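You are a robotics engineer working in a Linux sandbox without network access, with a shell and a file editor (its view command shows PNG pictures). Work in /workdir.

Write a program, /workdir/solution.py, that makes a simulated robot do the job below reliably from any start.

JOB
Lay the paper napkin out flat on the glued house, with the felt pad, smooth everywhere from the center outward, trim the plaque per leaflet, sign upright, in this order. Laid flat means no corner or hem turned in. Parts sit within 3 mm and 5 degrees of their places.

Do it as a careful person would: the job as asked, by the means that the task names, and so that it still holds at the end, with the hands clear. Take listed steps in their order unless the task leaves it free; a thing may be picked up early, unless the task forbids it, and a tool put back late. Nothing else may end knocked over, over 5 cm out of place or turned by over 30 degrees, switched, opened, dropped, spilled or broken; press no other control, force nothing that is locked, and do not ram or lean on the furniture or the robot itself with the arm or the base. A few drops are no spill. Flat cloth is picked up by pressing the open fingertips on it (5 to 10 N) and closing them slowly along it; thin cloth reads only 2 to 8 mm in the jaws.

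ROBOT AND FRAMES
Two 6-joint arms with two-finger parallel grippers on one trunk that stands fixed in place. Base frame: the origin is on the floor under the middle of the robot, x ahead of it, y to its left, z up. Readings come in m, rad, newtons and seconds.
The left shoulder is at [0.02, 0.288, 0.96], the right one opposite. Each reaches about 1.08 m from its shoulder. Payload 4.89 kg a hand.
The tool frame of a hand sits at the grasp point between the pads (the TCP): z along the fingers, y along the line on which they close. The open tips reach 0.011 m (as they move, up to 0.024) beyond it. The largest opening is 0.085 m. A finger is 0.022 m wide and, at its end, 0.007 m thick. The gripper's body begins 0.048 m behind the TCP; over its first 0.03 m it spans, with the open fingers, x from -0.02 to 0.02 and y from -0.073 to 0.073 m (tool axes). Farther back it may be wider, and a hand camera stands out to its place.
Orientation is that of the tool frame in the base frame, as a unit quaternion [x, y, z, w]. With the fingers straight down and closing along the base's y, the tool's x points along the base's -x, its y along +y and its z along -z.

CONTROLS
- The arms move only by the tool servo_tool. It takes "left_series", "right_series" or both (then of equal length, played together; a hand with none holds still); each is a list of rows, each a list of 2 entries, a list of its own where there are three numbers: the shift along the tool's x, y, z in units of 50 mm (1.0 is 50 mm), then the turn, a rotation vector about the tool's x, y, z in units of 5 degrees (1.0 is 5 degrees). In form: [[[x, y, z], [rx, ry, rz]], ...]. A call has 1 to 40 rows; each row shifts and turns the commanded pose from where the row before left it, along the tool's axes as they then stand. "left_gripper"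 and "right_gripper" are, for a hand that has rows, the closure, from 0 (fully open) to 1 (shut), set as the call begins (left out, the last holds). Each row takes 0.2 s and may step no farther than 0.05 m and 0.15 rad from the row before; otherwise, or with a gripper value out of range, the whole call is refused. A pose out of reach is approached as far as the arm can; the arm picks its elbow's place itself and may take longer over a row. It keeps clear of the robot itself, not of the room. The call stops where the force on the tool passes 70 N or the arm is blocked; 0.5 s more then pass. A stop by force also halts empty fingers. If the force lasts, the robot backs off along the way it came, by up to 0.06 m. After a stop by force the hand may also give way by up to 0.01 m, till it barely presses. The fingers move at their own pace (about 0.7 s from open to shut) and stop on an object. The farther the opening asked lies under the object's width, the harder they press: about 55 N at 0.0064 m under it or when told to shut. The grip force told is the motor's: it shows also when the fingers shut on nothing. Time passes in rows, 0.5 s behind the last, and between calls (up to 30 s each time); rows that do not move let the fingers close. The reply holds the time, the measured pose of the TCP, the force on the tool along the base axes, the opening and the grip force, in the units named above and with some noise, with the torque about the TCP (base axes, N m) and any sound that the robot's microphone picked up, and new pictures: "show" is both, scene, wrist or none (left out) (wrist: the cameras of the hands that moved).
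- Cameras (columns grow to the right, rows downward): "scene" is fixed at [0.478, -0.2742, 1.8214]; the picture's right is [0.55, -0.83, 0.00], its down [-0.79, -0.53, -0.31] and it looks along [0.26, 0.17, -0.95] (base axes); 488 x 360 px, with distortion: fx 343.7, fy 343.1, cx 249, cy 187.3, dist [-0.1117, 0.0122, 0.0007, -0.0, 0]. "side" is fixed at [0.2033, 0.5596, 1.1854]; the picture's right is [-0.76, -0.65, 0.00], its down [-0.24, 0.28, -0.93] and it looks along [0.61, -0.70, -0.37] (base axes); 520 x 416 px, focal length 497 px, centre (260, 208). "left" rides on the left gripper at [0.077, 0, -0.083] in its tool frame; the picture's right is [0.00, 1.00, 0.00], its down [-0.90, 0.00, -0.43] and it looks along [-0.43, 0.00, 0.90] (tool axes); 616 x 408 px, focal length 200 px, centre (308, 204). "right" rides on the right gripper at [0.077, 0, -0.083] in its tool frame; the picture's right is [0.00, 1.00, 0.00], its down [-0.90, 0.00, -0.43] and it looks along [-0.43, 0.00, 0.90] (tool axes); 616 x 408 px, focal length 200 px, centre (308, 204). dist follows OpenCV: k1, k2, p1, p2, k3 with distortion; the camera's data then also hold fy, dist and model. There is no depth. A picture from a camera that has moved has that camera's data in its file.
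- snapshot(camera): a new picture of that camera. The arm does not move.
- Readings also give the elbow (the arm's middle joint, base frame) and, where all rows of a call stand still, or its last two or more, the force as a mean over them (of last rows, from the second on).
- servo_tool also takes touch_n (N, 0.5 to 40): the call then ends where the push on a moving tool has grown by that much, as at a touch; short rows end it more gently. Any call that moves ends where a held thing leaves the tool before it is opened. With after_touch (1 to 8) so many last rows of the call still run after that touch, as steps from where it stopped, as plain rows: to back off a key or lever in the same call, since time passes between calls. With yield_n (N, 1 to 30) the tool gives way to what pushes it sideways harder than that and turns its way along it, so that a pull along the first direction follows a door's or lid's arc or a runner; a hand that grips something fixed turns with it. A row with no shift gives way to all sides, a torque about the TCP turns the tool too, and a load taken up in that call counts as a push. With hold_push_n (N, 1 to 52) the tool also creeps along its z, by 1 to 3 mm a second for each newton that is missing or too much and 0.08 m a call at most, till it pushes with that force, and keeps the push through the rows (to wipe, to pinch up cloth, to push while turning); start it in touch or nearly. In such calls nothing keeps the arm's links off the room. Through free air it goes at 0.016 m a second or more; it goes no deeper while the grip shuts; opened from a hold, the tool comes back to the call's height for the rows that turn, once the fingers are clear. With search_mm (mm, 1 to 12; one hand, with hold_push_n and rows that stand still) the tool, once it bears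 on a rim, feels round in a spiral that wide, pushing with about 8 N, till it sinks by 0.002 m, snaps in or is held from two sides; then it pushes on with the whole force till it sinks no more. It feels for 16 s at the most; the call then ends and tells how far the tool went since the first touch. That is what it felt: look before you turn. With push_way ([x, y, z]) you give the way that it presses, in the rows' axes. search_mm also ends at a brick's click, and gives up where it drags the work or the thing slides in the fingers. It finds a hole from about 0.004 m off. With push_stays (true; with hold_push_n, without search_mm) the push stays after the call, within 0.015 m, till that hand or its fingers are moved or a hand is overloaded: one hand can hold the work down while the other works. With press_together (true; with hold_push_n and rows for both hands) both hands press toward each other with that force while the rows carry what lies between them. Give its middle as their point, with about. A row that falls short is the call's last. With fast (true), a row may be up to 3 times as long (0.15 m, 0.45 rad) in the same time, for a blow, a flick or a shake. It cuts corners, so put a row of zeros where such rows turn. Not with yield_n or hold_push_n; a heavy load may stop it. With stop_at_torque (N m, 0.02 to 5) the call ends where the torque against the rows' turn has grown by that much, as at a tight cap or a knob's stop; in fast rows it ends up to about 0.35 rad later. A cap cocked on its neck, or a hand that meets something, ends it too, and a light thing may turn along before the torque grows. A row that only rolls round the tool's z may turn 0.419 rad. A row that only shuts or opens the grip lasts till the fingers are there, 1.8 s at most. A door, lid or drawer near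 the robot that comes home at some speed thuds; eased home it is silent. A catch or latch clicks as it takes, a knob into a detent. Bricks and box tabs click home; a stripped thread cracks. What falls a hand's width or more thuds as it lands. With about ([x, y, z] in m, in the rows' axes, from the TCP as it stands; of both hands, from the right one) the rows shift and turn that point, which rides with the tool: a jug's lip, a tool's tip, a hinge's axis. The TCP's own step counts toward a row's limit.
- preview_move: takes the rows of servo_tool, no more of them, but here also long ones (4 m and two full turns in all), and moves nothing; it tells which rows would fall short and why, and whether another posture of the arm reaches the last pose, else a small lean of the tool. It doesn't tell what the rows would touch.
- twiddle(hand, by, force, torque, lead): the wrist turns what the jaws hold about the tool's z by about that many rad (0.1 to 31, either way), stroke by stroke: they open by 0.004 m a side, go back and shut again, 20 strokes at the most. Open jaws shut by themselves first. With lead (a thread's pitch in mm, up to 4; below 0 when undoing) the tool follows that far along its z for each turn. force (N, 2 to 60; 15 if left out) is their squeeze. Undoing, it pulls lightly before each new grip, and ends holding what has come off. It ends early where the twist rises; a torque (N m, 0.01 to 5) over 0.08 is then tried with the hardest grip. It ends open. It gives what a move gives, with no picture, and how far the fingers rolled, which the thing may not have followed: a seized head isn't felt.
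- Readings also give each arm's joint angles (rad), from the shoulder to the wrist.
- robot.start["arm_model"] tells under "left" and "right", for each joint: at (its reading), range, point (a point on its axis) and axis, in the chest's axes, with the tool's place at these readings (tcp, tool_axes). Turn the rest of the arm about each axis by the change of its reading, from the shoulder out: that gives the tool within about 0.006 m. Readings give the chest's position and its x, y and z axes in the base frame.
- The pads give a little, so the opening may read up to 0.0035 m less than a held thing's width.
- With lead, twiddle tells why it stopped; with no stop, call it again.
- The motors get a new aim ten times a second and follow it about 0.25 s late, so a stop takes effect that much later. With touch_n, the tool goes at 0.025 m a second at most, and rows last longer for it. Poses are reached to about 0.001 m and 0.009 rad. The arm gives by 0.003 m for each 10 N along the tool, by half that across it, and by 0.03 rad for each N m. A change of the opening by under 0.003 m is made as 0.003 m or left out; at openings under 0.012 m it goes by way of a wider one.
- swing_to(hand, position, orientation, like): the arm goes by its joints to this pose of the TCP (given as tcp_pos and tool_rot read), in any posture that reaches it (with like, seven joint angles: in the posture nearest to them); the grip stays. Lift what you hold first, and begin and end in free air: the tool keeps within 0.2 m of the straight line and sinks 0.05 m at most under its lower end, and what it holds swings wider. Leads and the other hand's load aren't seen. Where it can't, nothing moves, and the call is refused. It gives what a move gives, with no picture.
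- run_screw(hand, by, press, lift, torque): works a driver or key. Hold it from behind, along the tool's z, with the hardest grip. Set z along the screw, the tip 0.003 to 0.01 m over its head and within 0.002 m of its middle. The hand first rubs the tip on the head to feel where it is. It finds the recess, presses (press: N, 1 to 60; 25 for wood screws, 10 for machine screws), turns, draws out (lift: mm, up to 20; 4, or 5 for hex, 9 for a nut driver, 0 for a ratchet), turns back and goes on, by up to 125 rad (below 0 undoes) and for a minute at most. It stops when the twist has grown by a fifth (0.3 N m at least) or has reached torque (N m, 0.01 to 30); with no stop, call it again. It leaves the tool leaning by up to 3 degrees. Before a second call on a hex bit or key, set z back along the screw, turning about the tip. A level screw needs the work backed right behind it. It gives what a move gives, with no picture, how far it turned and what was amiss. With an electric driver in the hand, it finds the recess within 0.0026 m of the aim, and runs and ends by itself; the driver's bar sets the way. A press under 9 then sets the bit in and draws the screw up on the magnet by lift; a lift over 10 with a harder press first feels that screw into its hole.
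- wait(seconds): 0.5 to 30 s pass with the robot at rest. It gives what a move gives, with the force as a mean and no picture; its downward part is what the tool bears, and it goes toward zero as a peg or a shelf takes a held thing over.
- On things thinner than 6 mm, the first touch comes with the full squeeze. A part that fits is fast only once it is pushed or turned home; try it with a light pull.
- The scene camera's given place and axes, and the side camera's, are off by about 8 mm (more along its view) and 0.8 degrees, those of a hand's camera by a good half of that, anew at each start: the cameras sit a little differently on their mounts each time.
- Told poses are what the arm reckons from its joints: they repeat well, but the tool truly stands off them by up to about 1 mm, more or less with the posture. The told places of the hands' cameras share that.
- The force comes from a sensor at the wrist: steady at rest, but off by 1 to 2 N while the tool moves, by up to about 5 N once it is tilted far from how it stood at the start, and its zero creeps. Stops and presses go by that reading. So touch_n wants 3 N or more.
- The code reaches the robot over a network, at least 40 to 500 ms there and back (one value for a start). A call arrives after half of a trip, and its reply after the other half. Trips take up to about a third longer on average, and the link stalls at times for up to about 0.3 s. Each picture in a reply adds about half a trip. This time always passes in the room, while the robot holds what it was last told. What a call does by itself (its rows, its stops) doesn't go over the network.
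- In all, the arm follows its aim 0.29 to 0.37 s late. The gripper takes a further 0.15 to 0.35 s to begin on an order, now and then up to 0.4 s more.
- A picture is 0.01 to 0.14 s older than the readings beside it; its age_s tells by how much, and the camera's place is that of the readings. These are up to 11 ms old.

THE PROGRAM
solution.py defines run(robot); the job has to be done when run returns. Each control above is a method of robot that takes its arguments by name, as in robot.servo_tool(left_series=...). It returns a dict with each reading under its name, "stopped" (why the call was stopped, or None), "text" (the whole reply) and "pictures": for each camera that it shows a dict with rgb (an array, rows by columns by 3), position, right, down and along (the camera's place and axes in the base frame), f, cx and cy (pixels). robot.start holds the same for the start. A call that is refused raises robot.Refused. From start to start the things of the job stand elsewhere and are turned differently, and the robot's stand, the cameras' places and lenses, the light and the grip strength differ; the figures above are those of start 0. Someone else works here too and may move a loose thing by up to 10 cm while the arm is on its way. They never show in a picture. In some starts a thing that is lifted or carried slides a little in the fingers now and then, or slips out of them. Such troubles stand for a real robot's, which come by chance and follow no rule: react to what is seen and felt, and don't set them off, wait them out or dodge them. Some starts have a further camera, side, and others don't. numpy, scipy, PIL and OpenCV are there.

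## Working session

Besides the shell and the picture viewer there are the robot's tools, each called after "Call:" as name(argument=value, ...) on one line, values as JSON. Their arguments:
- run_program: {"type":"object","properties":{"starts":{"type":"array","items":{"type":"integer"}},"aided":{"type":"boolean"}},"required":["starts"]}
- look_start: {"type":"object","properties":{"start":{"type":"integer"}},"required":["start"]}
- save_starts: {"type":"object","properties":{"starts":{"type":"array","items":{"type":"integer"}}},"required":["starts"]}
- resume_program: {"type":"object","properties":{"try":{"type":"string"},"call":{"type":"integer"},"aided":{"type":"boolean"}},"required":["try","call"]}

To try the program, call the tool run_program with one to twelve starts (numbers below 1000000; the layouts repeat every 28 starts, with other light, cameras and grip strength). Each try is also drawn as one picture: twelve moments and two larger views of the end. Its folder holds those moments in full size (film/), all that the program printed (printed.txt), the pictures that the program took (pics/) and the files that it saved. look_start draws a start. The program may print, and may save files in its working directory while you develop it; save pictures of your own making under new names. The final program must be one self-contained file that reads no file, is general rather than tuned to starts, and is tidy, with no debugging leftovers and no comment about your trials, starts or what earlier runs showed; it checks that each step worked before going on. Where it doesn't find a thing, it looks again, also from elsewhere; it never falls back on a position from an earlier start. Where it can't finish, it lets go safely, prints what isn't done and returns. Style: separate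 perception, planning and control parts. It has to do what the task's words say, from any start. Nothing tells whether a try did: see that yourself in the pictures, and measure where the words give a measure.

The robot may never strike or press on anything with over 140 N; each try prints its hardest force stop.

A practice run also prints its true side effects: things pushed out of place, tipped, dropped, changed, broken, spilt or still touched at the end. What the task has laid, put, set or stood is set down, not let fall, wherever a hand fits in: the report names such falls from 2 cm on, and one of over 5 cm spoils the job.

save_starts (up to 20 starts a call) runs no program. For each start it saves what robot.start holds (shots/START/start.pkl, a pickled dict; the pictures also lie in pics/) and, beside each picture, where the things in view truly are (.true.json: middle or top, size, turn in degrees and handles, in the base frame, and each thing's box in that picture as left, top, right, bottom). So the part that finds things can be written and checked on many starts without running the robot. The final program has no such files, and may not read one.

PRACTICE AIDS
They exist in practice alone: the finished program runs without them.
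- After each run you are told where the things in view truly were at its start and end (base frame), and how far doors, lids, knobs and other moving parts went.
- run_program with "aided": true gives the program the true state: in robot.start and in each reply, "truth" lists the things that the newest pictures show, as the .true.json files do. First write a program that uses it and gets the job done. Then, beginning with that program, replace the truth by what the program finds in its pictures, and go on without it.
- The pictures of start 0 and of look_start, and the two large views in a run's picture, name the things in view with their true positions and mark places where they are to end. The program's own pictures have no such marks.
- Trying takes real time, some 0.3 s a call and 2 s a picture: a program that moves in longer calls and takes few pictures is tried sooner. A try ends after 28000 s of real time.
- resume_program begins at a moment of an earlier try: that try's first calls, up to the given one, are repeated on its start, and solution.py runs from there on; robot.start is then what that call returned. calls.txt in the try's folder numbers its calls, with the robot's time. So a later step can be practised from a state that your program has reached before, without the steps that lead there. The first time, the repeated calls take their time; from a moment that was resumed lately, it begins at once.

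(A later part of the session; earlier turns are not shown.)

```bash
cd /workdir; cat src/e_plan.py
```

```text
@dataclass(eq=False)
class Thing:
    """A loose thing, where it was last seen, and where it was first picked up."""
    shape: Shape
    pose: np.ndarray
    origin: np.ndarray = None


@dataclass
class Bench:
    """What is known to be on the table."""
    plaque: dict          # its pose, as each hand has measured it
    loose: list
    clutter: np.ndarray   # points on top of other things
    inland: np.ndarray    # points of the table well away from its edges and from those things
    fitted: list = field(default_factory=list)
    drawn: np.ndarray = field(default_factory=lambda: np.zeros(2))  # how far the plaque has gone

    @property
    def assembly(self):
        """The plaque and what has been put on it, as (shape, place on the plaque)."""
        return [(BOARD, np.eye(4)), (HOUSE, np.eye(4)), *self.fitted]

    def move_plaque(self, side, pose):
        """Takes over a hand's new measurement of the plaque for both hands."""
        self.drawn = self.drawn + (pose - self.plaque[side])[:2, 3]
        motion = pose @ inverse(self.plaque[side])
        self.plaque = {hand: motion @ old for hand, old in self.plaque.items()}

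    def things(self, shape):
        return [thing for thing in self.loose if thing.shape is shape]

    def solids(self, side="left", but=None):
        """The plaque's pieces and then the loose things, as (shape, pose)."""
        return ([(shape, self.plaque[side] @ place) for shape, place in self.assembly]
                + [(thing.shape, thing.pose) for thing in self.loose if thing is not but])

    def tops(self, side="left", but=None):
        return np.vstack([transform(pose, shape.top) for shape, pose in self.solids(side, but)])

    def floor_at(self, point):
        """The height of the table, the board or the house, whichever is uppermost at a point."""
        spot = transform(inverse(self.plaque["left"]), [point])[:, :2]
        return TABLE + max(shape.height * (outline_distance(shape.outline, spot)[0] < 0)
                           for shape in (BOARD, HOUSE))


LEANS = (0, -8, 8, -16, 16, -24, 24, -32, -40)
HOVER = 40 * MM
MAX_DRAW = 43 * MM  # the plaque is moved no farther than this
SPREAD = 68 * MM  # of the fingers that hold the napkin down
GATHER = 19 * MM  # the width of napkin that a pinch gathers
TWIST = 4         # by which the napkin turns as it is gathered
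HANG = 160 * MM   # the height at which it hangs free
DRAG = polygon((-114, 120), (-114, 105), (-29, 18), (-4, 8))  # the pinch's way: along, above
PARKED = {"left": pose_of((0.48, 0.50, 1.10), hand_down(0)),
          "right": pose_of((0.48, -0.44, 1.10), hand_down(0))}


def gaps(boxes, pose, points, within=30 * MM):
    """How far the points that are near lie outside boxes given in the axes of a pose."""
    local = transform(inverse(pose), points)
    low, high = boxes[:, 0].min(0) - within, boxes[:, 1].max(0) + within
    local = local[((local > low) & (local < high)).all(1)]
    outside = np.maximum(boxes[:, None, 0] - local, local - boxes[:, None, 1])
    apart = np.linalg.norm(np.maximum(outside, 0), axis=2) + np.minimum(outside.max(2), 0)
    return np.append(apart.min(0), within)


def on_fingertips(spot, yaw, lean, opening):
    """The pose of a hand whose fingertips stand on a spot, on their lower edge if it leans."""
    axes = hand_down(yaw, lean)
    return pose_of(spot - axes @ [11 * MM * np.sign(lean), 0, tip_reach(opening)], axes)


def camera_at(position, yaw, lean):
    """The pose of a hand that puts its camera in a position."""
    axes = hand_down(yaw, lean)
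    return pose_of(np.array(position) - axes @ CAMERA, axes)


def viewpoint(arm, target, height, yaw=0.0, lean=0.0):
    """A pose in an arm's reach, leaning about as asked, from which its camera looks on a point."""
    for change in sorted(range(-40, 45, 5), key=abs):
        ahead = turned(np.radians(yaw) * UP)[:, 0] * np.tan(np.radians(lean + change + 8))
        pose = camera_at(target + height * (UP - ahead), yaw, lean + change)
        if arm.reaches(pose):
            return pose
    return None


@dataclass(eq=False)
class Grasp:
    """A hand's hold on a thing."""
    side: str
    thing: Thing
    grip: Grip
    tool: np.ndarray   # the tool's pose in the thing's axes
    width: float       # of the fingers as they hold it
    opening: float     # and as they come and go
    cost: float = 0.0
    light: bool = False  # an upright hand holds the pad loosely and bears on its rim, so it lies flat


@dataclass
class Aim:
    """Somewhere to bring a thing."""
    pose: np.ndarray
    hands: tuple = HANDS
    cost: float = 0.0
    light: bool = False  # whether only a light grasp will do


def aims_at(shape, pose, **options):
    return [Aim(pose @ turn, **options) for turn in shape.turns]


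def grasps_of(thing, side):
    """The ways in which a hand may hold a thing. Upright ones, and those that see well, cost least."""
    shape = thing.shape
    flips = (0, 180) if shape.symmetry % 2 else (0,)
    for grip, flip, lean, turn in itertools.product(GRIPS[shape], flips, LEANS, shape.turns):
        width = grip.width * MM
        tool = on_fingertips(grip.tips * MM * UP, grip.yaw + flip, lean, width)
        middle = transform(tool, (tip_reach(width) - 8 * MM) * UP)
        tool = turn @ shifted(tool, (np.array([grip.x, grip.y, 0]) * MM - middle) * (1 - UP))
        cost = grip.cost + (lean / 20) ** 2 + (lean > 0) * lean / 25 + abs(lean) / 40
        for play, extra in ((20 * MM, 0.0), (11 * MM, 0.5)):
            yield Grasp(side, thing, grip, tool, width, min(width + play, 84 * MM), cost + extra,
                        light=shape is PAD and lean == 0)


class Planner:
    """Chooses grasps, stopovers and routes that are in reach and keep the hands clear."""

    def __init__(self, bench, kinematics):
        self.bench, self.kinematics = bench, kinematics

    def strain(self, grasp, pose, tops):
        """The cost of holding the thing in a pose and of coming straight down to it."""
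        arm, boxes, tool = self.kinematics[grasp.side], hand_boxes(grasp.opening), pose @ grasp.tool
        if not arm.reaches(raised(tool, HOVER), 1 * MM if grasp.light else 9 * MM):
            return np.inf
        if np.linalg.norm(tool[:2, 3] - PARKED[other_hand(grasp.side)][:2, 3]) < 0.22:
            return np.inf
        crowding = 0.0
        tops = tops[tops[:, 2] > pose[2, 3] + (grasp.grip.tips - 1.5) * MM]
        for height in (0, 12 * MM, 25 * MM):
            known, other = (gaps(boxes, raised(tool, height), points)
                            for points in (tops, self.bench.clutter))
            if known.min() < 1.5 * MM:
                return np.inf
            crowding = max(crowding, (ramp(known, 8 * MM, 0) ** 2).sum() / 12
                           + (ramp(other, 12 * MM, 0) ** 2).sum() / 4)
        return crowding + np.interp(abs(arm.roll(tool)), [0, 150, 170], [0, 0.1, 1.1])

    def best_aim(self, grasp, aims, tops=None):
        """The cost and the aim that suit a grasp best."""
        tops = self.bench.tops(grasp.side, grasp.thing) if tops is None else tops
        options = [(aim.cost + self.strain(grasp, aim.pose, tops), aim) for aim in aims
                   if grasp.side in aim.hands and (grasp.light or not aim.light)]
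        return min(options, key=lambda option: option[0], default=(np.inf, None))

    def transfer(self, thing, aims, limit=np.inf):
        """The cost of the cheapest way to an aim in one grasp, and that grasp if there is one."""
        best = (limit, None)
        for side in HANDS if aims else ():
            tops = self.bench.tops(side, thing)
            for grasp in sorted(grasps_of(thing, side), key=lambda grasp: grasp.cost):
                if grasp.cost >= best[0]:
                    break
                cost = grasp.cost + self.strain(grasp, thing.pose, tops)
                if cost < best[0]:
                    cost += self.best_aim(grasp, aims, tops)[0]
                if cost < best[0]:
                    best = (cost, grasp)
        return best

    def free_spots(self, thing, count=3):
        """Roomy spots on the table that are near to both arms."""
        spots = self.bench.inland[::7]
        taken = cKDTree(np.vstack([self.bench.tops(but=thing), self.bench.clutter])[:, :2])
        room = taken.query(spots)[0] - thing.shape.radius
        remoteness = np.max([np.linalg.norm(spots - arm.shoulder[:2], axis=1)
                             for arm in self.kinematics.values()], axis=0)
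        costs = (3 * ramp(room, 35 * MM, 0) + 9 * (room < 8 * MM)
                 + 10 * np.maximum(remoteness - 0.85, 0))
        for _ in range(count):
            spot = spots[costs.argmin()]
            yield spot
            costs[np.linalg.norm(spots - spot, axis=1) < 0.1] = np.inf

    def resting_places(self, thing):
        """Aims on free parts of the table, turned in every way."""
        return [Aim(upright(*spot, TABLE, yaw))
                for spot in self.free_spots(thing) for yaw in range(0, 360, 45)]

    def stopovers(self, thing, aims):
        """Aims on the table from which the thing can be brought on to one of the given aims."""
        found, stood = [], thing.pose
        for place in self.resting_places(thing):
            thing.pose = place.pose
            cost, grasp = self.transfer(thing, aims, limit=12.0)
            if grasp:
                found.append(replace(place, cost=cost))
        thing.pose = stood
        return found

    def route(self, side, start, goal, opening, grasp=None):
        """Poses that lead up, across and down, no higher than is needed to keep clear."""
        arm = self.kinematics[side]
        points = np.vstack([self.bench.tops(side, grasp and grasp.thing), self.bench.clutter])
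        bodies = [(hand_boxes(opening), np.eye(4))]
        if grasp:
            corners = grasp.thing.shape.corners
            load = np.array([[corners.min(0) * (1 - UP), corners.max(0) + 0.1 * UP]])
            bodies.append((load, inverse(grasp.tool)))
        count = int(distance(start, goal) / 0.012 + abs(arm.roll(goal) - arm.roll(start)) / 8) + 2
        best = (-np.inf, [goal])
        for height in min(start[2, 3], goal[2, 3]) + np.arange(0, 0.2, 0.015):
            up, over = (raised(end, max(height - end[2, 3], 0)) for end in (start, goal))
            if min(arm.spare_reach(up), arm.spare_reach(over)) < -4 * MM:
                break
            gap = min(gaps(boxes, arm.between(up, over, share) @ place, points).min()
                      for share in np.linspace(0, 1, count) for boxes, place in bodies)
            if gap > best[0] + 1 * MM:
                best = (gap, [up, over, goal])
            if gap > 12 * MM:
                break
        return best[1]

    def way_in(self, shape, place):
        """A small shift on the plaque that keeps a part off its neighbours while it is lowered."""
        rims = np.vstack([transform(pose, other.top) for other, pose in self.bench.assembly[1:]])
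        rims = transform(inverse(place), rims)[:, :2]
        rims = rims[outline_distance(shape.outline, rims) < 12 * MM]

        def room(shift):
            apart = outline_distance(shape.outline, rims - shift @ place[:2, :2])
            return np.append(apart, 7 * MM).min() - 0.2 * np.linalg.norm(shift)
        return upright(*max(Area.around(np.zeros(2), 4 * MM, 2 * MM).points.reshape(-1, 2), key=room))

    def plaque_shift(self):
        """The least shift of the plaque that lets upright hands smooth all of the house, or None."""
        plan = Smoothing(self.bench, self.kinematics)
        shifts = Area((-0.06, -0.06), (0, 0.06), 2 * MM).points.reshape(-1, 2)
        lengths, spare = np.linalg.norm(shifts, axis=1), np.inf
        for side, arm in self.kinematics.items():
            for spot in (plan.CENTRE, *plan.rim(side)):
                out = (plan.pad_at(side, spot)[:3, 3] - arm.shoulder)[:2]
                nearer = np.linalg.norm(out) - np.linalg.norm(out + shifts, axis=1)
                spare = np.minimum(spare, plan.spare_reach(side, spot) + nearer)
        others = np.vstack([self.bench.clutter, *(transform(thing.pose, thing.shape.top)
                                                  for thing in self.bench.loose)])
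        rim = transform(self.bench.plaque["left"], along_outline(BOARD.outline, 3 * MM) @ np.eye(2, 3))
        room = cKDTree(others[:, :2]).query(rim[:, :2] + shifts[:, None], distance_upper_bound=0.03)[0].min(1)
        stay = lengths.argmin()
        costs = lengths + 20 * np.maximum(6 * MM - spare, 0) + 0.4 * np.maximum(22 * MM - room, 0)
        barred = ((room < min(9 * MM, room[stay]))
                  | (np.linalg.norm(shifts + self.bench.drawn, axis=1) > MAX_DRAW))
        best = np.where(barred, np.inf, costs).argmin()
        if spare[stay] > 1 * MM or barred[best] or spare[best] < spare[stay] + 3 * MM:
            return None
        return np.append(shifts[best], 0)

    def pull(self, shift):
        """A hand, and its pose where its shut fingers meet the far side of the house for a shift."""
        away, boxes = -unit(shift), hand_boxes(0)
        for lean, side in itertools.product(range(0, 44, 4), HANDS):
            plaque = self.bench.plaque[side]
            house = transform(plaque, HOUSE.top)
            pose = on_fingertips(plaque[:3, 3] + (BOARD_TOP + PEG_HEIGHT + 3 * MM) * UP,
                                 heading(away), lean, 0)
            while gaps(boxes, pose, house).min() < 0:
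                pose = shifted(pose, away * MM)
            if self.kinematics[side].reaches(shifted(pose, 12 * MM * away + HOVER * UP), 4 * MM):
                return side, pose
        raise Trouble("the plaque is out of reach")

    def pinch(self, napkin):
        """The grasp for the napkin, and the poses of the hand that draw it onto the house."""
        tips, options = tip_reach(GATHER) * UP, []
        for side, skew, lean in itertools.product(HANDS, (0, -8, 8, 180), range(-24, 25, 2)):
            tool = upright(0, PINCH.y * MM) @ pose_of(tips, hand_down(PINCH.yaw + skew))
            axes = hand_down(PINCH.yaw + skew - TWIST, lean)
            hand = pose_of(11 * MM * abs(axes[2, 0]) * UP - axes @ tips, axes)
            way = [self.bench.plaque[side] @ upright(0, PINCH.y * MM + y, HOUSE_TOP + z) @ hand
                   for y, z in DRAG]
            arm = self.kinematics[side]
            if (arm.reaches(napkin.pose @ tool, 6 * MM) and arm.reaches(way[-1], 6 * MM)
                    and arm.reaches(way[0], -np.inf)):
                cost = abs(lean) + (side == "right") + 20 * bool(skew)
                options.append((Grasp(side, napkin, PINCH, tool, PINCH.width * MM, GATHER, cost), way))
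        if not options:
            raise Trouble("the napkin or the house is out of reach")
        grasp, way = min(options, key=lambda option: option[0].cost)
        lifted = raised(napkin.pose @ grasp.tool, TABLE + HANG - napkin.pose[2, 3])
        return grasp, [self.within_reach(grasp.side, pose, tips) for pose in (lifted, *way)]

    def within_reach(self, side, pose, pivot):
        """The pose, leaning away from the shoulder about a point of the tool as far as need be."""
        arm, pivot = self.kinematics[side], transform(pose, pivot)
        for lean in range(40):
            swing = leaning(pivot - arm.shoulder, lean)
            leant = pose_of(pivot - swing @ pivot, swing) @ pose
            if arm.spare_reach(leant) > 6 * MM:
                break
        return leant


class Smoothing:
    """Where the pad goes on the house. Each hand rubs the half on its side while the other holds."""
    CENTRE = np.array([0, -12]) * MM
    RIM = mirrored((43, -71), (43, 18), (0, 66))  # as far as the middle of the pad goes

    def __init__(self, bench, kinematics):
        self.bench, self.kinematics = bench, kinematics
        self.yaw = 90 * round(-yaw_of(bench.plaque["left"]) / 90)

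    def toward(self, side):
        """The direction on the house that points to the side of a hand."""
        return upright(yaw=self.yaw)[:2, 1] * (1 if side == "left" else -1)

    def pad_at(self, side, spot):
        return self.bench.plaque[side] @ upright(*spot, HOUSE_TOP + NAPKIN.height, self.yaw)

    def spare_reach(self, side, spot):
        grip = GRIPS[PAD][0]
        tool = on_fingertips(grip.tips * MM * UP, grip.yaw, 0, grip.width * MM)
        return self.kinematics[side].spare_reach(self.pad_at(side, spot) @ tool)

    def dabs(self, side):
        """Spots in reach at and round the centre where the napkin is patted down, innermost first."""
        ring = 0.5 * (along_outline(self.RIM, 50 * MM) - self.CENTRE)
        spots = self.CENTRE + sorted([0 * ring[0], *ring], key=np.linalg.norm)
        return [spot for spot in spots if self.spare_reach(side, spot) > 4 * MM]

    def rim(self, side):
        """A hand's share of the rim, the spots that lie straight away from the holder first."""
        outward, ends = self.toward(side), []
        for end in along_outline(self.RIM, 30 * MM):
            aside = (end - self.CENTRE) @ outward
            nearer = self.spare_reach(side, end) > self.spare_reach(other_hand(side), end)
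            if aside > 10 * MM or (aside >= -10 * MM and nearer):
                ends.append(end + max(6 * MM - aside, 0) * outward)
        return sorted(ends, key=lambda end: -unit(end - self.CENTRE) @ outward)

    def strokes(self, side):
        """The ends of a hand's strokes from the centre, as near to the rim as it reaches."""
        ways = [np.linspace(end, self.CENTRE, 60) for end in self.rim(side)]
        return [next((spot for spot in way if self.spare_reach(side, spot) > 1 * MM), self.CENTRE)
                for way in ways]

    def aims(self, side):
        return aims_at(PAD, self.pad_at(side, self.CENTRE), hands=(side,), light=True)

    def nudging(self, side):
        """The pose of an upright hand with its fingertips spread across the house at its centre."""
        poses = [self.bench.plaque[side] @ on_fingertips(np.append(self.CENTRE, HOUSE_TOP), yaw, 0, SPREAD)
                 for yaw in (90, -90)]
        return min(poses, key=lambda pose: abs(self.kinematics[side].roll(pose)))

    def holding(self, side):
        """The pose of a hand that lies low on its own side, its spread fingertips on the napkin."""
        outward = self.toward(side)
        spot = np.array([0, -20 * MM]) + outward * (43 * MM if abs(outward[0]) > 0.5 else 46 * MM)
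        return self.bench.plaque[side] @ on_fingertips(np.append(spot, HOUSE_TOP), heading(outward),
                                                       -62, SPREAD)
```

```bash
cd /workdir; cat src/f_arm.py src/g_work.py
```

```text
# ======================================================================================
# Control
# ======================================================================================

ROW_TIME = 0.2
STILL = [[0, 0, 0], [0, 0, 0]]


class Link:
    """The robot and its newest readings."""

    def __init__(self, robot):
        self.robot = robot
        self.readings = dict(robot.start)

    def servo(self, **arguments):
        try:
            reply = self.robot.servo_tool(**arguments)
        except self.robot.Refused as refusal:
            raise Trouble(f"a move was refused: {refusal}") from refusal
        self.readings.update(reply)
        return reply["stopped"] or ""


class Arm:
    """Moves one hand and takes pictures with its camera."""

    def __init__(self, link, side):
        start = link.robot.start
        self.link, self.side = link, side
        self.kinematics = Kinematics(start["arm_model"][side], np.array(start["chest position"]))
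        self.eye = Eye(inverse(self.pose) @ camera_pose(start["pictures"][side]))
        self.grasp = None

    def reading(self, name):
        return self.link.readings[f"{self.side}_{name}"]

    @property
    def pose(self):
        rotation = Rotation.from_quat(self.reading("tool_rot")).as_matrix()
        return pose_of(self.reading("tcp_pos"), rotation)

    @property
    def opening(self):
        return self.reading("width")

    @property
    def squeeze(self):
        return self.reading("finger_force")

    @property
    def holds(self):
        """Whether the fingers still press on something as wide as what they took."""
        width = self.grasp.width
        if self.grasp.light:
            return self.squeeze > 0.8 or self.opening > width - 0.25 * MM
        return max(width - 6 * MM, 0.8 * MM) < self.opening < width + 6 * MM

    @property
    def holds_lightly(self):
        return self.opening < self.grasp.width + 0.8 * MM and self.squeeze < 9

    @property
    def load(self):
        """What is in the hand, as a list of (shape, pose)."""
        return [(self.grasp.thing.shape, self.pose @ inverse(self.grasp.tool))] if self.grasp else []

    def look(self):
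        picture = self.link.robot.snapshot(camera=self.side)["pictures"][self.side]
        return View(picture, self.eye, self.opening)

    def rows_to(self, goal, speed):
        start = self.pose
        for count in itertools.count(int(distance(start, goal) / speed / ROW_TIME) + 1):
            poses = [self.kinematics.between(start, goal, k / count) for k in range(1, count + 1)]
            steps = [inverse(a) @ b for a, b in zip([start, *poses], poses)]
            if max(np.linalg.norm(turn_of(step)) for step in steps) < min(0.14, 0.06 + 0.6 * speed):
                return [[list(step[:3, 3] / 0.05), list(np.degrees(turn_of(step)) / 5)] for step in steps]

    def play(self, rows, opening=None, **options):
        """Runs the rows and tells whether they ended at a touch."""
        if opening is not None:
            options[self.side + "_gripper"] = float(np.clip(1 - opening / FULL_OPENING, 0, 1))
        for first in range(0, len(rows), 40):
            stopped = self.link.servo(**{self.side + "_series": rows[first:first + 40]}, **options)
            if self.grasp and not self.holds:
                raise Slipped(f"the {self.grasp.thing.shape.name} slipped from the {self.side} hand")
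            if "left the tool" in stopped:
                return False
            if stopped and not {"touch_n", "search_mm"} & set(options):
                raise Trouble(f"the {self.side} arm was stopped: {stopped}")
            if stopped:
                return True
        return False

    def move(self, goal, speed=0.2, opening=None, within=3 * MM):
        """Goes straight to a pose, and corrects what is left of the way if that is too much."""
        for attempt in range(3):
            there = distance(self.pose, goal) < within and angle_between(self.pose, goal) < 500 * within
            if there and (attempt or opening is None):
                return
            self.play(self.rows_to(goal, speed) + [STILL], opening)
        if distance(self.pose, goal) > 10 * MM:
            raise Trouble(f"the {self.side} arm doesn't get where it is sent")

    def rise(self, height, speed=0.08):
        self.move(raised(self.pose, height), speed)

    def set_opening(self, opening):
        """Opens or shuts the fingers; they are told again if they were halted on their way."""
        for _ in range(4):
            self.play([STILL] * 5, opening)
            if not self.link.readings["stopped"]:
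                break

    def close_gently(self, width):
        """Shuts the fingers on a thing of that width with about 2 N; tells whether that worked."""
        asked = width - 0.8 * MM
        for _ in range(6):
            self.set_opening(asked)
            note("gentle", "%.2f" % (asked / MM), self.opening, self.squeeze)
            if self.opening > width + 1 * MM:
                break
            if 1.0 < self.squeeze < 3.2:
                return True
            asked += 0.08 * MM * np.sign(self.squeeze - 2.0)
            self.set_opening(asked + 6 * MM)
        return False

    def feel_to(self, goal, force, speed=0.01):
        """Goes slowly toward a pose and tells whether something was touched on the way."""
        return self.play(self.rows_to(goal, speed), touch_n=force)

    def press(self, force, seconds, **options):
        """Presses straight down."""
        self.press_along(force, [STILL] * round(seconds / ROW_TIME), **options)

    def press_along(self, force, rows, **options):
        self.play(rows, hold_push_n=force, push_way=list(-self.pose[2, :3]), **options)


SWEEP = (("left", 0.62, 0.42, 8), ("right", 0.62, -0.12, 8), ("right", 0.76, -0.30, -8),
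         ("right", 0.62, -0.48, 8), ("left", 0.76, 0.24, -8), ("left", 0.62, 0.06, 8))
ROUND_VIEWS = ((0.26, 0, 10), (0.20, -90, -5), (0.17, 0, 0), (0.20, 75, 15), (0.24, 170, -15))
AWKWARD = 3.5  # the cost of a grasp from which a stopover is thought of


class Hands:
    """Finds things on the table, takes them and puts them down."""

    def __init__(self, robot):
        link = Link(robot)
        self.arms = {side: Arm(link, side) for side in HANDS}
        self.bench = self.planner = None

    # ---- Getting about

    def travel(self, arm, goal, opening=None, speed=0.2):
        widest = max(arm.opening, opening or 0)
        for pose in self.planner.route(arm.side, arm.pose, goal, widest, arm.grasp):
            upward = np.linalg.norm((pose - arm.pose)[:2, 3]) < 3 * MM
            arm.move(pose, min(speed, 0.1) if upward else speed, None if upward else opening)
        if opening is not None and abs(arm.opening - opening) > 3 * MM:
            arm.set_opening(opening)

    def park(self, side):
        if distance(self.arms[side].pose, PARKED[side]) > 0.02:
            self.travel(self.arms[side], PARKED[side])

    def alone(self, side):
        """The arm of a side, with the other one out of its way."""
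        self.park(other_hand(side))
        return self.arms[side]

    # ---- Looking

    def sweep(self, attempt):
        """Views of the whole table from high above it, from other places at each attempt."""
        views = []
        for side, x, y, lean in SWEEP:
            position = np.array([x, y, 1.13]) + attempt * np.array([-0.02, 0.05 * (-1) ** attempt, 0])
            self.arms[side].move(camera_at(position, 0, lean), opening=FULL_OPENING)
            views.append(self.arms[side].look())
        return views

    def survey(self):
        """Finds the plaque, learns from it how the cameras sit, and then finds everything else."""
        views, plaque = [], None
        kinematics = {side: arm.kinematics for side, arm in self.arms.items()}
        for attempt in range(3):
            views += self.sweep(attempt)
            plaque = plaque or self.measure_plaque(views)
            found = find_things(views, plaque["left"]) if plaque else []
            if len(found) == len(LOOSE):
                known = [(BOARD, plaque["left"]), (HOUSE, plaque["left"]), *found]
                self.bench = Bench(plaque, [Thing(*item) for item in found],
                                   *survey_clutter(views, known, plaque["left"]))
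                self.planner = Planner(self.bench, kinematics)
                note([(t.shape.name[:4], truth_error(t.shape, t.pose)) for t in self.bench.loose])
                return
        raise Trouble(f"{'not all of the kit' if plaque else 'no plaque'} was found")

    def measure_plaque(self, views):
        """The plaque's pose as each hand measures it, or None."""
        own = {side: [view for view in views if view.eye is arm.eye] for side, arm in self.arms.items()}
        for side, arm in self.arms.items():
            arm.eye.wood, arm.eye.error = table_tint(own[side]), np.eye(4)
        for house in sightings(HOUSE, views, WORKTOP, count=2):
            fits = {side: self.calibrate(self.arms[side], house.pose, own[side]) for side in HANDS}
            if all(fit.support > FOUND for fit in fits.values()):
                return {side: fit.pose for side, fit in fits.items()}
        return None

    def calibrate(self, arm, plaque, far_views):
        """Looks at the plaque from all round, and fits both its pose and that of the camera."""
        views, arm.eye.error = [], np.eye(4)
        other = self.arms[other_hand(arm.side)]
        if abs(other.pose[1, 3]) < 0.4:
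            other.move(PARKED[other.side])
        for height, yaw, lean in ROUND_VIEWS:
            yaw *= -1 if arm.side == "left" else 1
            pose = viewpoint(arm.kinematics, plaque[:3, 3] + HOUSE_TOP * UP, height, yaw, lean)
            if pose is not None:
                arm.move(pose)
                views.append(arm.look())
        house, board = (HOUSE, np.eye(4)), (BOARD, np.eye(4))
        fit = fit_pose([house], plaque, views, searches=(16, 8, 4, 2), calibrate=True)
        fit = fit_pose([house, board], fit.pose, views + far_views, searches=(4, 2, 2), calibrate=True)
        note("calib", arm.side, "%.2f" % fit.support, truth_error(HOUSE, fit.pose))
        return fit

    def look_on(self, point, height, side=None):
        """An arm and its view from above a point; the nearer arm unless one is asked for."""
        side = side or HANDS[int(point[1] < 0.04)]
        for side in (side, other_hand(side)):
            pose = viewpoint(self.arms[side].kinematics, point, height)
            if pose is not None:
                arm = self.alone(side)
                self.travel(arm, pose, None if arm.grasp else FULL_OPENING)
                return arm, arm.look()
        raise Trouble("a spot is out of sight")

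    def locate(self, thing, side=None):
        """Measures from near by where a thing lies, and gives that view. If need be it is sought."""
        for attempt in range(5):
            expected = thing.pose
            view = self.look_on(expected[:3, 3], 0.20 + 0.02 * attempt, side)[1]
            pose = find_again(thing.shape, [view], Area.around(expected[:3, 3], 0.16, 2 * MM),
                              self.bench.solids(but=thing))
            if pose is None:
                self.search(thing, attempt)
                side = None
                continue
            pose = nearest_turned([pose @ turn for turn in thing.shape.turns], expected)
            thing.pose = read_marking(thing.shape, pose, view)
            if distance(thing.pose, expected) < 40 * MM:
                return view
        raise Trouble(f"the {thing.shape.name} was not found")

    def search(self, thing, attempt):
        """Looks all over the table for a thing that isn't where it was thought to be."""
        for side in HANDS:
            self.park(side)
        pose = find_again(thing.shape, self.sweep(attempt % 3), WORKTOP, self.bench.solids())
        if pose is not None:
            thing.pose = pose

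    def still_there(self, arm, thing):
        """Whether the hand's camera shows the thing where it was. If so, it is measured anew."""
        view = arm.look()
        fit = fit_pose([(thing.shape, np.eye(4))], thing.pose, [view], searches=(10, 5, 2, 2))
        note("there", thing.shape.name, "%.2f" % fit.support, brief(inverse(thing.pose) @ fit.pose), truth_error(thing.shape, fit.pose))
        if fit.support < FOUND or distance(fit.pose, thing.pose) > 6 * MM:
            return False
        thing.pose = read_marking(DISC, fit.pose, view) if thing.shape is DISC else fit.pose
        return True

    def follow_plaque(self, side=None, height=0.21):
        """Measures the plaque anew from above it, for it slides easily. Gives its pose and the view."""
        for higher in (0, 0.03, -0.02, 0.06):
            top = self.bench.plaque["left"][:3, 3] + HOUSE_TOP * UP
            arm, view = self.look_on(top, height + higher, side)
            expected = self.bench.plaque[arm.side]
            fit = find_plaque(self.bench.assembly, expected, view, arm.load)
            note("follow", arm.side, "%.2f" % fit.support, brief(inverse(expected) @ fit.pose), truth_error(HOUSE, fit.pose), napkin_truth())
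            if fit.support > FOUND:
                self.bench.move_plaque(arm.side, fit.pose)
                if distance(fit.pose, expected) < 50 * MM:
                    return fit.pose, view
        raise Trouble("the plaque was lost from sight")

    # ---- Taking and putting down

    def persist(self, step, *arguments):
        """Does a step, and takes it up again when a thing slips."""
        for _ in range(5):
            try:
                return step(*arguments)
            except Slipped as mishap:
                print(f"{mishap}; trying again")
                note("SLIP", mishap)
                self.mind_losses()
        raise Trouble("things keep slipping")

    def mind_losses(self):
        """Notes where a thing has fallen from a hand, and brings that hand clear of it."""
        for arm in self.arms.values():
            if arm.grasp and not arm.holds:
                pose = arm.load[0][1]
                arm.grasp.thing.pose = upright(*pose[:2, 3], self.bench.floor_at(pose[:3, 3]), yaw_of(pose))
                self.let_go(arm, arm.grasp)

    def fetch(self, thing, aims):
        """The arm that has a thing in a grasp that suits one of the aims, after stopovers if need be."""
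        for _ in range(7):
            for arm in self.arms.values():
                if arm.grasp and self.planner.best_aim(arm.grasp, aims)[0] < AWKWARD:
                    return arm
                if arm.grasp:
                    self.set_down(arm, self.planner.stopovers(thing, aims))
            grasp = self.planner.transfer(thing, aims)[1]
            self.locate(thing, grasp and grasp.side)
            cost, direct = self.planner.transfer(thing, aims)
            stopovers = self.planner.stopovers(thing, aims) if cost > AWKWARD else []
            grasp = self.planner.transfer(thing, stopovers, limit=cost - 2.5)[1] or direct
            if not grasp:
                raise Trouble(f"there is no way to take the {thing.shape.name}")
            note("fetch", thing.shape.name, grasp.side, grasp.grip, "lean %.0f cost %.1f" % (np.degrees(np.arcsin(-grasp.tool[2, 0])), cost), "" if grasp is direct else "via")
            if self.take(grasp) and grasp is direct:
                return self.arms[grasp.side]
        raise Trouble(f"the {thing.shape.name} could not be taken")

    def take(self, grasp):
        """Takes a thing and lifts it a little. False if it has moved or wasn't caught."""
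        arm, thing = self.alone(grasp.side), grasp.thing
        above = thing.shape.height - grasp.grip.tips * MM + 12 * MM
        self.travel(arm, raised(thing.pose @ grasp.tool, above), grasp.opening, 0.15)
        if self.still_there(arm, thing):
            arm.move(raised(thing.pose @ grasp.tool, above - 6 * MM), 0.03)
            down = not arm.feel_to(thing.pose @ grasp.tool, 6, 0.025)
            if down and self.still_there(arm, thing) and self.grip(arm, grasp):
                if thing.origin is None:
                    thing.origin = thing.pose
                arm.rise(15 * MM, 0.05)
                self.check_hold(arm)
                return True
        self.let_go(arm, grasp)
        return False

    def grip(self, arm, grasp):
        """Shuts the fingers. In a light grasp they then have to come to rest on the pad's rim."""
        if not grasp.light:
            arm.set_opening(0)
        elif arm.close_gently(grasp.width):
            grasp.width = arm.opening
            arm.press(3, 1.6)
        else:
            return False
        note("grip", arm.opening, arm.squeeze, feel(arm, grasp.thing.pose @ grasp.tool))
        grasp.tool = inverse(grasp.thing.pose) @ arm.pose
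        arm.grasp = grasp
        return arm.holds and (arm.holds_lightly or not grasp.light)

    def check_hold(self, arm):
        """Measures how the thing sits in the fingers, and gives the view that shows it."""
        view, grasp = arm.look(), arm.grasp
        fit = fit_held(grasp.thing.shape, view.tool @ inverse(grasp.tool), view)
        note("  true", truth_error(grasp.thing.shape, fit.pose))
        if fit.support > FOUND:
            grasp.tool = inverse(fit.pose) @ view.tool
        return view

    def let_go(self, arm, grasp):
        arm.grasp = None
        arm.set_opening(grasp.opening)
        arm.rise(HOVER)

    def set_down(self, arm, aims):
        """Sets the thing in hand on the table, at the aim that suits its grasp best."""
        grasp = arm.grasp
        cost, aim = self.planner.best_aim(grasp, aims)
        if cost == np.inf:
            raise Trouble(f"there is nowhere to put the {grasp.thing.shape.name}")
        self.travel(arm, raised(aim.pose @ grasp.tool, 15 * MM), speed=0.12)
        self.check_hold(arm)
        arm.move(raised(aim.pose @ grasp.tool, 6 * MM), 0.04)
        arm.feel_to(raised(aim.pose @ grasp.tool, -10 * MM), 4)
        grasp.thing.pose = aim.pose
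        self.let_go(arm, grasp)

    def withdraw(self):
        """Lowers whatever is still held till it rests, lets it go, and brings both hands clear."""
        for arm in self.arms.values() if self.planner else ():
            grasp = arm.grasp
            with suppress(Trouble):
                if grasp and grasp.thing.shape is not NAPKIN:
                    self.set_down(arm, self.planner.resting_places(grasp.thing))
            with suppress(Trouble):
                if arm.grasp:
                    arm.grasp = None
                    arm.feel_to(raised(arm.pose, TABLE - arm.pose[2, 3]), 4, 0.025)
                    self.let_go(arm, grasp)
            with suppress(Trouble):
                self.park(arm.side)
```

```bash
cd /workdir; cat src/h_paper.py src/i_trim.py src/j_run.py; cat dev/debug.py
```

```text
RUB = 4    # N, on the pad
HOLD = 6   # N, on the fingers that hold the napkin meanwhile


class Paperer:
    """Lays the napkin on the house and smooths it."""

    def __init__(self, hands):
        self.hands, self.bench, self.planner = hands, hands.bench, hands.planner
        self.plan = Smoothing(self.bench, self.planner.kinematics)
        (self.napkin,), (self.pad,) = self.bench.things(NAPKIN), self.bench.things(PAD)
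        self.print = None
        self.lies = np.eye(4)  # the napkin's pose on the house
        self.flat = False

    def lies_within(self, offset, turn):
        """Whether the napkin is flat, and its centre and its turn are that near to the house's."""
        centre = upright(*self.plan.CENTRE)
        return (self.flat and distance(self.lies @ centre, centre) < offset
                and abs(yaw_of(self.lies)) < turn)

    def inspect(self, side=None):
        """Measures how the napkin lies on the house, from a second place if it looks creased."""
        for height in (0.21, 0.24):
            plaque, view = self.hands.follow_plaque(side, height)
            top = raised(plaque, HOUSE_TOP)
            fit = self.print.find(view, top)
            self.napkin.pose, self.lies = fit.pose, inverse(top) @ fit.pose
            self.flat = fit.support > 0.5 and self.print.flaw(view, fit.pose) < 0.7
            note("PRINT", "%.2f flaw %.2f" % (fit.support, self.print.flaw(view, fit.pose)), brief(self.lies))
            if self.flat:
                break
        return fit.support > 0.35

    # ---- Laying

    def lay(self):
        """Lays the napkin, and lays it anew if it comes to lie askew or creased."""
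        for _ in range(4):
            self.draw_in()
            side = self.hands.persist(self.spread)
            self.bench.loose.remove(self.napkin)
            if not self.inspect(side):
                self.bench.loose.append(self.napkin)
            elif self.lies_within(15 * MM, 12):
                self.draw_in()
                self.true_up(side, 2 * MM, 2.5)
                if self.lies_within(4 * MM, 5):
                    return
        raise Trouble("the napkin doesn't come to lie flat on the house")

    def draw_in(self):
        """Draws the plaque a little nearer if upright hands don't reach all of the house."""
        for _ in range(3):
            shift = self.planner.plaque_shift()
            if shift is None:
                return
            side, touching = self.planner.pull(shift)
            arm, clear = self.hands.alone(side), -12 * MM * unit(shift)
            self.hands.travel(arm, raised(shifted(touching, clear), HOVER), opening=0.0)
            if not arm.feel_to(shifted(touching, clear), 4, 0.025):
                arm.feel_to(shifted(touching, shift), 25, 0.015)
                note("draw", shift / MM, feel(arm, shifted(touching, shift)))
                arm.move(shifted(arm.pose, clear / 2), 0.03)
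            arm.rise(HOVER)
            self.hands.follow_plaque(side)

    def spread(self):
        """Lifts the napkin by its tip and draws it over the house. Gives the side that did it."""
        grasp, (lifted, *way) = self.pick_up()
        arm = self.hands.arms[grasp.side]
        for pose, speed in zip((lifted, *way[:-1]), (0.1, 0.1, 0.05, 0.05)):
            arm.move(pose, speed)
        arm.move(way[-1], 0.05, within=0.7 * MM)
        arm.feel_to(raised(way[-1], -18 * MM), 3)
        arm.press(4, 0.6)
        arm.grasp = None
        for opening in (GATHER / 2, GATHER):
            arm.press(4, 0.6, opening=opening)
        arm.rise(HOVER, 0.05)
        return arm.side

    def pick_up(self):
        """Pinches the napkin, wherever it lies. Gives the grasp and the way onto the house."""
        for _ in range(5):
            on_table = self.napkin in self.bench.loose
            if on_table:
                view = self.hands.locate(self.napkin, "left")
                self.print = self.print or Print(view, self.napkin.pose)
            grasp, way = self.planner.pinch(self.napkin)
            if self.pinch(self.hands.alone(grasp.side), grasp, on_table):
                if not on_table:
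                    self.bench.loose.append(self.napkin)
                return grasp, way
        raise Trouble("the napkin could not be picked up")

    def pinch(self, arm, grasp, on_table):
        """Gathers a fold of the napkin between the fingertips; tells whether they have it."""
        self.hands.travel(arm, raised(self.napkin.pose @ grasp.tool, 45 * MM), GATHER, 0.15)
        for height in (9 * MM, 6 * MM):
            if on_table and not self.hands.still_there(arm, self.napkin):
                arm.rise(HOVER)
                return False
            arm.move(raised(self.napkin.pose @ grasp.tool, height), 0.05, within=0.7 * MM)
        arm.feel_to(raised(self.napkin.pose @ grasp.tool, -10 * MM), 3)
        arm.press(5, 1.2)
        for opening in (GATHER * 2 / 3, GATHER / 3, 0):
            arm.press(5, 0.6, opening=opening)
        arm.grasp = grasp
        note("pinch", arm.side, arm.opening, feel(arm, self.napkin.pose @ grasp.tool))
        if not arm.holds:
            self.hands.let_go(arm, grasp)
        return arm.grasp is not None

    def true_up(self, side, offset, turn):
        """Slides the napkin with two fingertips till it matches the house."""
        for _ in range(4):
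            if self.lies_within(offset, turn) or not self.flat:
                return
            arm, plaque, end = self.hands.alone(side), self.bench.plaque[side], self.plan.nudging(side)
            start = plaque @ self.lies @ inverse(plaque) @ end
            self.lay_fingers(arm, start)
            arm.press(RUB, 0.8)
            arm.press_along(RUB, arm.rows_to(end @ inverse(start) @ arm.pose, 0.004) + [STILL] * 2)
            note("shift", feel(arm, end))
            arm.rise(HOVER, 0.05)
            self.inspect(side)

    def lay_fingers(self, arm, pose):
        """Sets the spread fingertips on the napkin."""
        self.hands.travel(arm, raised(pose, HOVER), SPREAD, 0.15)
        arm.move(raised(pose, 7 * MM), 0.05, within=1 * MM)
        if not arm.feel_to(raised(pose, -10 * MM), 3):
            raise Trouble("the fingers don't meet the house")

    # ---- Smoothing

    def smooth(self):
        """Pats the middle down, rubs each half from the centre outward, and puts the pad back."""
        dabs = self.plan.dabs("left")
        for side in HANDS:
            self.hands.persist(self.smooth_half, side, dabs, self.plan.strokes(side))
        self.hands.persist(self.put_pad_back)
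        self.inspect("left")
        self.true_up("left", 3 * MM, 4)
        if not self.lies_within(6 * MM, 6):
            raise Trouble("the napkin didn't stay flat and in place")

    def smooth_half(self, side, dabs, strokes):
        """One hand's turn with the pad. Spots are struck off the two lists as they are done."""
        arm = self.hands.fetch(self.pad, self.plan.aims(side))
        self.bring_over(arm)
        self.pat(arm, dabs)
        self.rub(arm, strokes)
        note("half", self.inspect(side))

    def put_pad_back(self):
        aims = [Aim(self.pad.origin)]
        self.hands.set_down(self.hands.fetch(self.pad, aims), aims)

    def hand_at(self, arm, spot):
        """The pose of the hand when the pad in it rests on a spot of the house."""
        pad = self.plan.pad_at(arm.side, spot)
        return nearest_turned([pad @ turn @ arm.grasp.tool for turn in PAD.turns],
                              pose_of(rotation=hand_down(0)))

    def bring_over(self, arm):
        self.hands.travel(arm, raised(self.hand_at(arm, self.plan.CENTRE), HOVER), speed=0.12)
        self.hands.check_hold(arm)

    def touch_down(self, arm, pose, hop):
        """Comes down on the napkin from a little above, and makes sure that the pad isn't wedged."""
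        arm.move(raised(pose, hop), 0.1)
        arm.move(raised(pose, 3 * MM), 0.05)
        arm.press(RUB, 1.4)
        if not arm.holds_lightly:
            arm.grasp.light = False
            arm.rise(hop)
            raise Slipped("the felt pad has jammed in the fingers")

    def pat(self, arm, spots):
        while spots:
            self.touch_down(arm, self.hand_at(arm, spots[0]), 20 * MM)
            note("dab", spots[0] / MM, feel(arm, self.hand_at(arm, spots[0])), arm.squeeze)
            spots.pop(0)
            arm.rise(20 * MM)

    def rub(self, arm, ends):
        """Strokes from the centre to each end while the other hand keeps the napkin from sliding."""
        holder = self.hands.arms[other_hand(arm.side)]
        aside = raised(self.hand_at(arm, self.plan.CENTRE + 0.07 * self.plan.toward(arm.side)), HOVER)
        arm.move(aside, 0.1)
        try:
            self.lay_fingers(holder, self.plan.holding(holder.side))
            holder.press(HOLD, 1.0, push_stays=True)
            while ends:
                self.stroke(arm, ends[0])
                note("stroke", ends[0] / MM, np.array(holder.reading("ft_force")), holder.look() and napkin_truth())
                ends.pop(0)
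            arm.move(aside, 0.1)
        finally:
            holder.rise(HOVER, 0.05)
            self.hands.park(holder.side)

    def stroke(self, arm, end):
        for _ in range(3):
            start, finish = self.hand_at(arm, self.plan.CENTRE), self.hand_at(arm, end)
            self.touch_down(arm, start, 15 * MM)
            goal = shifted(arm.pose, (finish - arm.pose)[:3, 3] * (1 - UP))
            arm.press_along(RUB, arm.rows_to(goal, 0.022))
            short = distance(arm.pose, goal)
            note("   ", feel(arm, finish), arm.squeeze)
            arm.rise(15 * MM)
            if short < 8 * MM:
                return
        raise Trouble("a stroke of the pad doesn't get to the rim")


class Trimmer:
    """Pushes the trimmings onto their pegs."""

    def __init__(self, hands):
        self.hands, self.bench, self.planner = hands, hands.bench, hands.planner

    def aims(self, shape, place, side="left"):
        return aims_at(shape, self.bench.plaque[side] @ place)

    def fit(self, shape, place):
        """Puts the handiest part of a shape in a place, and looks whether it sits there."""
        aims = self.aims(shape, place)
        thing = min(self.bench.things(shape), key=lambda thing: self.planner.transfer(thing, aims)[0])
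        for _ in range(3):
            side = self.hands.persist(self.push_on, thing, place)
            if side and self.sits(shape, place, side):
                self.bench.loose.remove(thing)
                self.bench.fitted.append((shape, place))
                return
        raise Trouble(f"the {shape.name} doesn't go into its place")

    def sits(self, shape, place, side):
        """Whether a part is seen in its place, from one height or another."""
        for height in (0.21, 0.17):
            plaque, view = self.hands.follow_plaque(side, height)
            fit = fit_pose([(shape, np.eye(4))], plaque @ place, [view], searches=(6, 4, 2, 2))
            pose = read_marking(SIGN, fit.pose, view) if shape is SIGN else fit.pose
            note("FITTED", shape.name, "%.2f" % fit.support, brief(inverse(plaque @ place) @ pose), truth_place(shape, place))
            if (fit.support > FOUND and distance(pose, plaque @ place) < 3 * MM
                    and angle_between(pose, plaque @ place) < 5):
                return True
        return False

    def push_on(self, thing, place):
        """Gives the side of the hand that got the part home; else it is laid aside for a new grasp."""
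        arm = self.hands.fetch(thing, self.aims(thing.shape, place))
        for _ in range(3):
            if self.insert(arm, place):
                thing.pose = self.bench.plaque[arm.side] @ place
                self.hands.let_go(arm, arm.grasp)
                return arm.side
            arm.rise(HOVER, 0.04)
            self.hands.follow_plaque(arm.side)
        self.hands.set_down(arm, self.planner.stopovers(thing, self.aims(thing.shape, place)))
        return None

    def seat(self, arm, place, planned):
        """The pose of the hand when the part in it is in a place, turned about as planned."""
        aims = self.aims(arm.grasp.thing.shape, place, arm.side)
        return nearest_turned([aim.pose for aim in aims], planned) @ arm.grasp.tool

    def insert(self, arm, place):
        """Lowers the part in hand onto its pegs and presses it home; tells whether it went."""
        shape = arm.grasp.thing.shape
        planned = self.planner.best_aim(arm.grasp, self.aims(shape, place, arm.side))[1].pose
        beside = self.planner.way_in(shape, place) @ place
        self.hands.travel(arm, raised(self.seat(arm, beside, planned), HOVER), speed=0.12)
        view = self.hands.check_hold(arm)
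        plaque = fit_pose(self.bench.assembly, self.bench.plaque[arm.side], [view], searches=(8, 4, 2, 2), blockers=arm.load)
        note("near", "%.2f" % plaque.support, brief(inverse(self.bench.plaque[arm.side]) @ plaque.pose))
        seat, above = self.seat(arm, place, planned), self.seat(arm, beside, planned)
        arm.move(raised(above, HOVER - 4 * MM), 0.03, within=1 * MM)
        if arm.feel_to(raised(above, PEG_HEIGHT + 5 * MM), 4, 0.02):
            note("bump", feel(arm, seat))
            return False
        arm.move(raised(seat, PEG_HEIGHT + 4 * MM), 0.02, within=0.5 * MM)
        arm.feel_to(seat, 4)
        note("touch", feel(arm, seat))
        for search in ({}, {"search_mm": 4}):
            arm.press(12, 1.6, **search)
            note("press", search, feel(arm, seat))
            if arm.pose[2, 3] < seat[2, 3] + 4 * MM:
                arm.press(3, 1.0)
                return True
        return False


def run(robot):
    """Does the steps of the job in their order, and tells which are left if one of them fails."""
    hands = Hands(robot)
    left = ["laying the napkin", "smoothing it", *(f"fitting the {shape.name}" for shape, _ in PLACES)]
    try:
        hands.survey()
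        paperer, trimmer = Paperer(hands), Trimmer(hands)
        steps = [paperer.lay, paperer.smooth, *(partial(trimmer.fit, *place) for place in PLACES)]
        for step in steps:
            step()
            left.pop(0)
    except Trouble as trouble:
        print(f"Stopped: {trouble}. Not done: {', '.join(left)}.")
        note("TROUBLE", trouble)
    else:
        print("The napkin is laid and smoothed, and the plaque is trimmed.")
    hands.withdraw()
import pickle
np.set_printoptions(precision=1,suppress=True,linewidth=200)
TRUTH={}; LOG=[]; CLOCK=[0]; NOTES=open('notes.txt','w')
NAMES={'chimney':CHIMNEY,'roof slat':SLAT,'flat tree':TREE,'star':STAR,'snowflake disc':DISC,'noel sign':SIGN,'felt pad':PAD,'plaque':HOUSE,'paper napkin':NAPKIN}
def note(*a): print('%4.0f p%d'%(CLOCK[0],len(LOG)),*a,file=NOTES,flush=True)
def brief(d): return '(%.1f %.1f %.1f | %.1f %.1f %.1f)'%(*d[:3,3]*1e3,*np.degrees(turn_of(d)))
def truth_pose(t):
    sh=NAMES[t['name']]
    if sh is NAPKIN:
        C=np.array(t['own_corners']); d=C[1]+C[2]-C[0]-C[3]; yaw=np.degrees(np.arctan2(d[1],d[0]))
        return upright(*C[:,:2].mean(0),C[:,2].min(),yaw)@upright(0,0.030)
    off=(sh.outline.max(0)+sh.outline.min(0))/2 if sh is not HOUSE else np.zeros(2)
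    return upright(*t['centre'][:2],t['foot_top_z'][0],t['yaw'])@upright(*-off)
def truth_error(shape,pose):
    T=[t for t in TRUTH.get('now',[]) if NAMES.get(t['name']) is shape]
    if not T: return ''
    t=min(T,key=lambda t:distance(truth_pose(t),pose)); d=inverse(truth_pose(t))@pose; per=360/shape.symmetry
    return '[%.1f %.1f %.1f yaw%.1f tilt%s]'%(*(pose-truth_pose(t))[:3,3]*1e3,(yaw_of(d)+per/2)%per-per/2,t.get('tilt'))
def truth_place(shape,place):
    return truth_error(shape,truth_pose(TRUTH['plaque'])@place) if 'plaque' in TRUTH else ''
def napkin_truth():
    T=[t for t in TRUTH.get('now',[]) if t['name']=='paper napkin']
    if not T or 'plaque' not in TRUTH: return ''
    t=T[0]; P=truth_pose(TRUTH['plaque']); Q=transform(inverse(P),t['own_corners'])*1e3; d=inverse(P)@truth_pose(t)
    return 'nap d%s rot%.0f L%s z%s top%.0f open%s'%(d[:2,3]*1e3,yaw_of(d),np.round(np.linalg.norm(Q-np.roll(Q,-1,0),axis=1)-108).astype(int),np.round(Q[:,2]-38).astype(int),t['top_z']*1e3-778,t['lies_open'])
def feel(arm,seat):
    r=arm.link.readings; snd=[l for l in r['text'].split('\n') if 'sound' in l or 'click' in l or 'heard' in l]
    return '%s rot%.1f F%s %s'%((arm.pose-seat)[:3,3]*1e3,angle_between(arm.pose,seat),np.array(arm.reading('ft_force')),snd or '')
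class Spy:
    def __init__(s,r): s.r=r; s.start=r.start; s.Refused=r.Refused; s.see(r.start)
    def see(s,r):
        if r.get('truth'):
            TRUTH['now']=r['truth']
            for t in r['truth']:
                if t['name']=='plaque': TRUTH['plaque']=t
        CLOCK[0]=r.get('clock',CLOCK[0]); return r
    def snapshot(s,**k): return s.see(s.r.snapshot(**k))
    def servo_tool(s,**k):
        r=s.see(s.r.servo_tool(**k))
        if r['stopped'] and 'as much as' not in r['stopped']: note('STOP',r['stopped'])
        if 'thud' in r['text']: note('THUD')
        return r
_look=Arm.look
def look(self):
    v=_look(self); LOG.append(dict(side=self.side,rgb=cv2.imencode('.png',v.rgb.astype(np.uint8))[1],told=v.told,f=v.focal,c=v.centre,opening=v.opening,truth=(TRUTH.get('now') or [])+[TRUTH['plaque']]*('plaque' in TRUTH),eye=self.eye.__dict__,
        held=self.grasp and (self.grasp.thing.shape.name,self.grasp.tool.copy()))); return v
Arm.look=look
_run=run
def run(robot):
    try: _run(Spy(robot))
    finally: pickle.dump(LOG,open('log.pkl','wb'))
```

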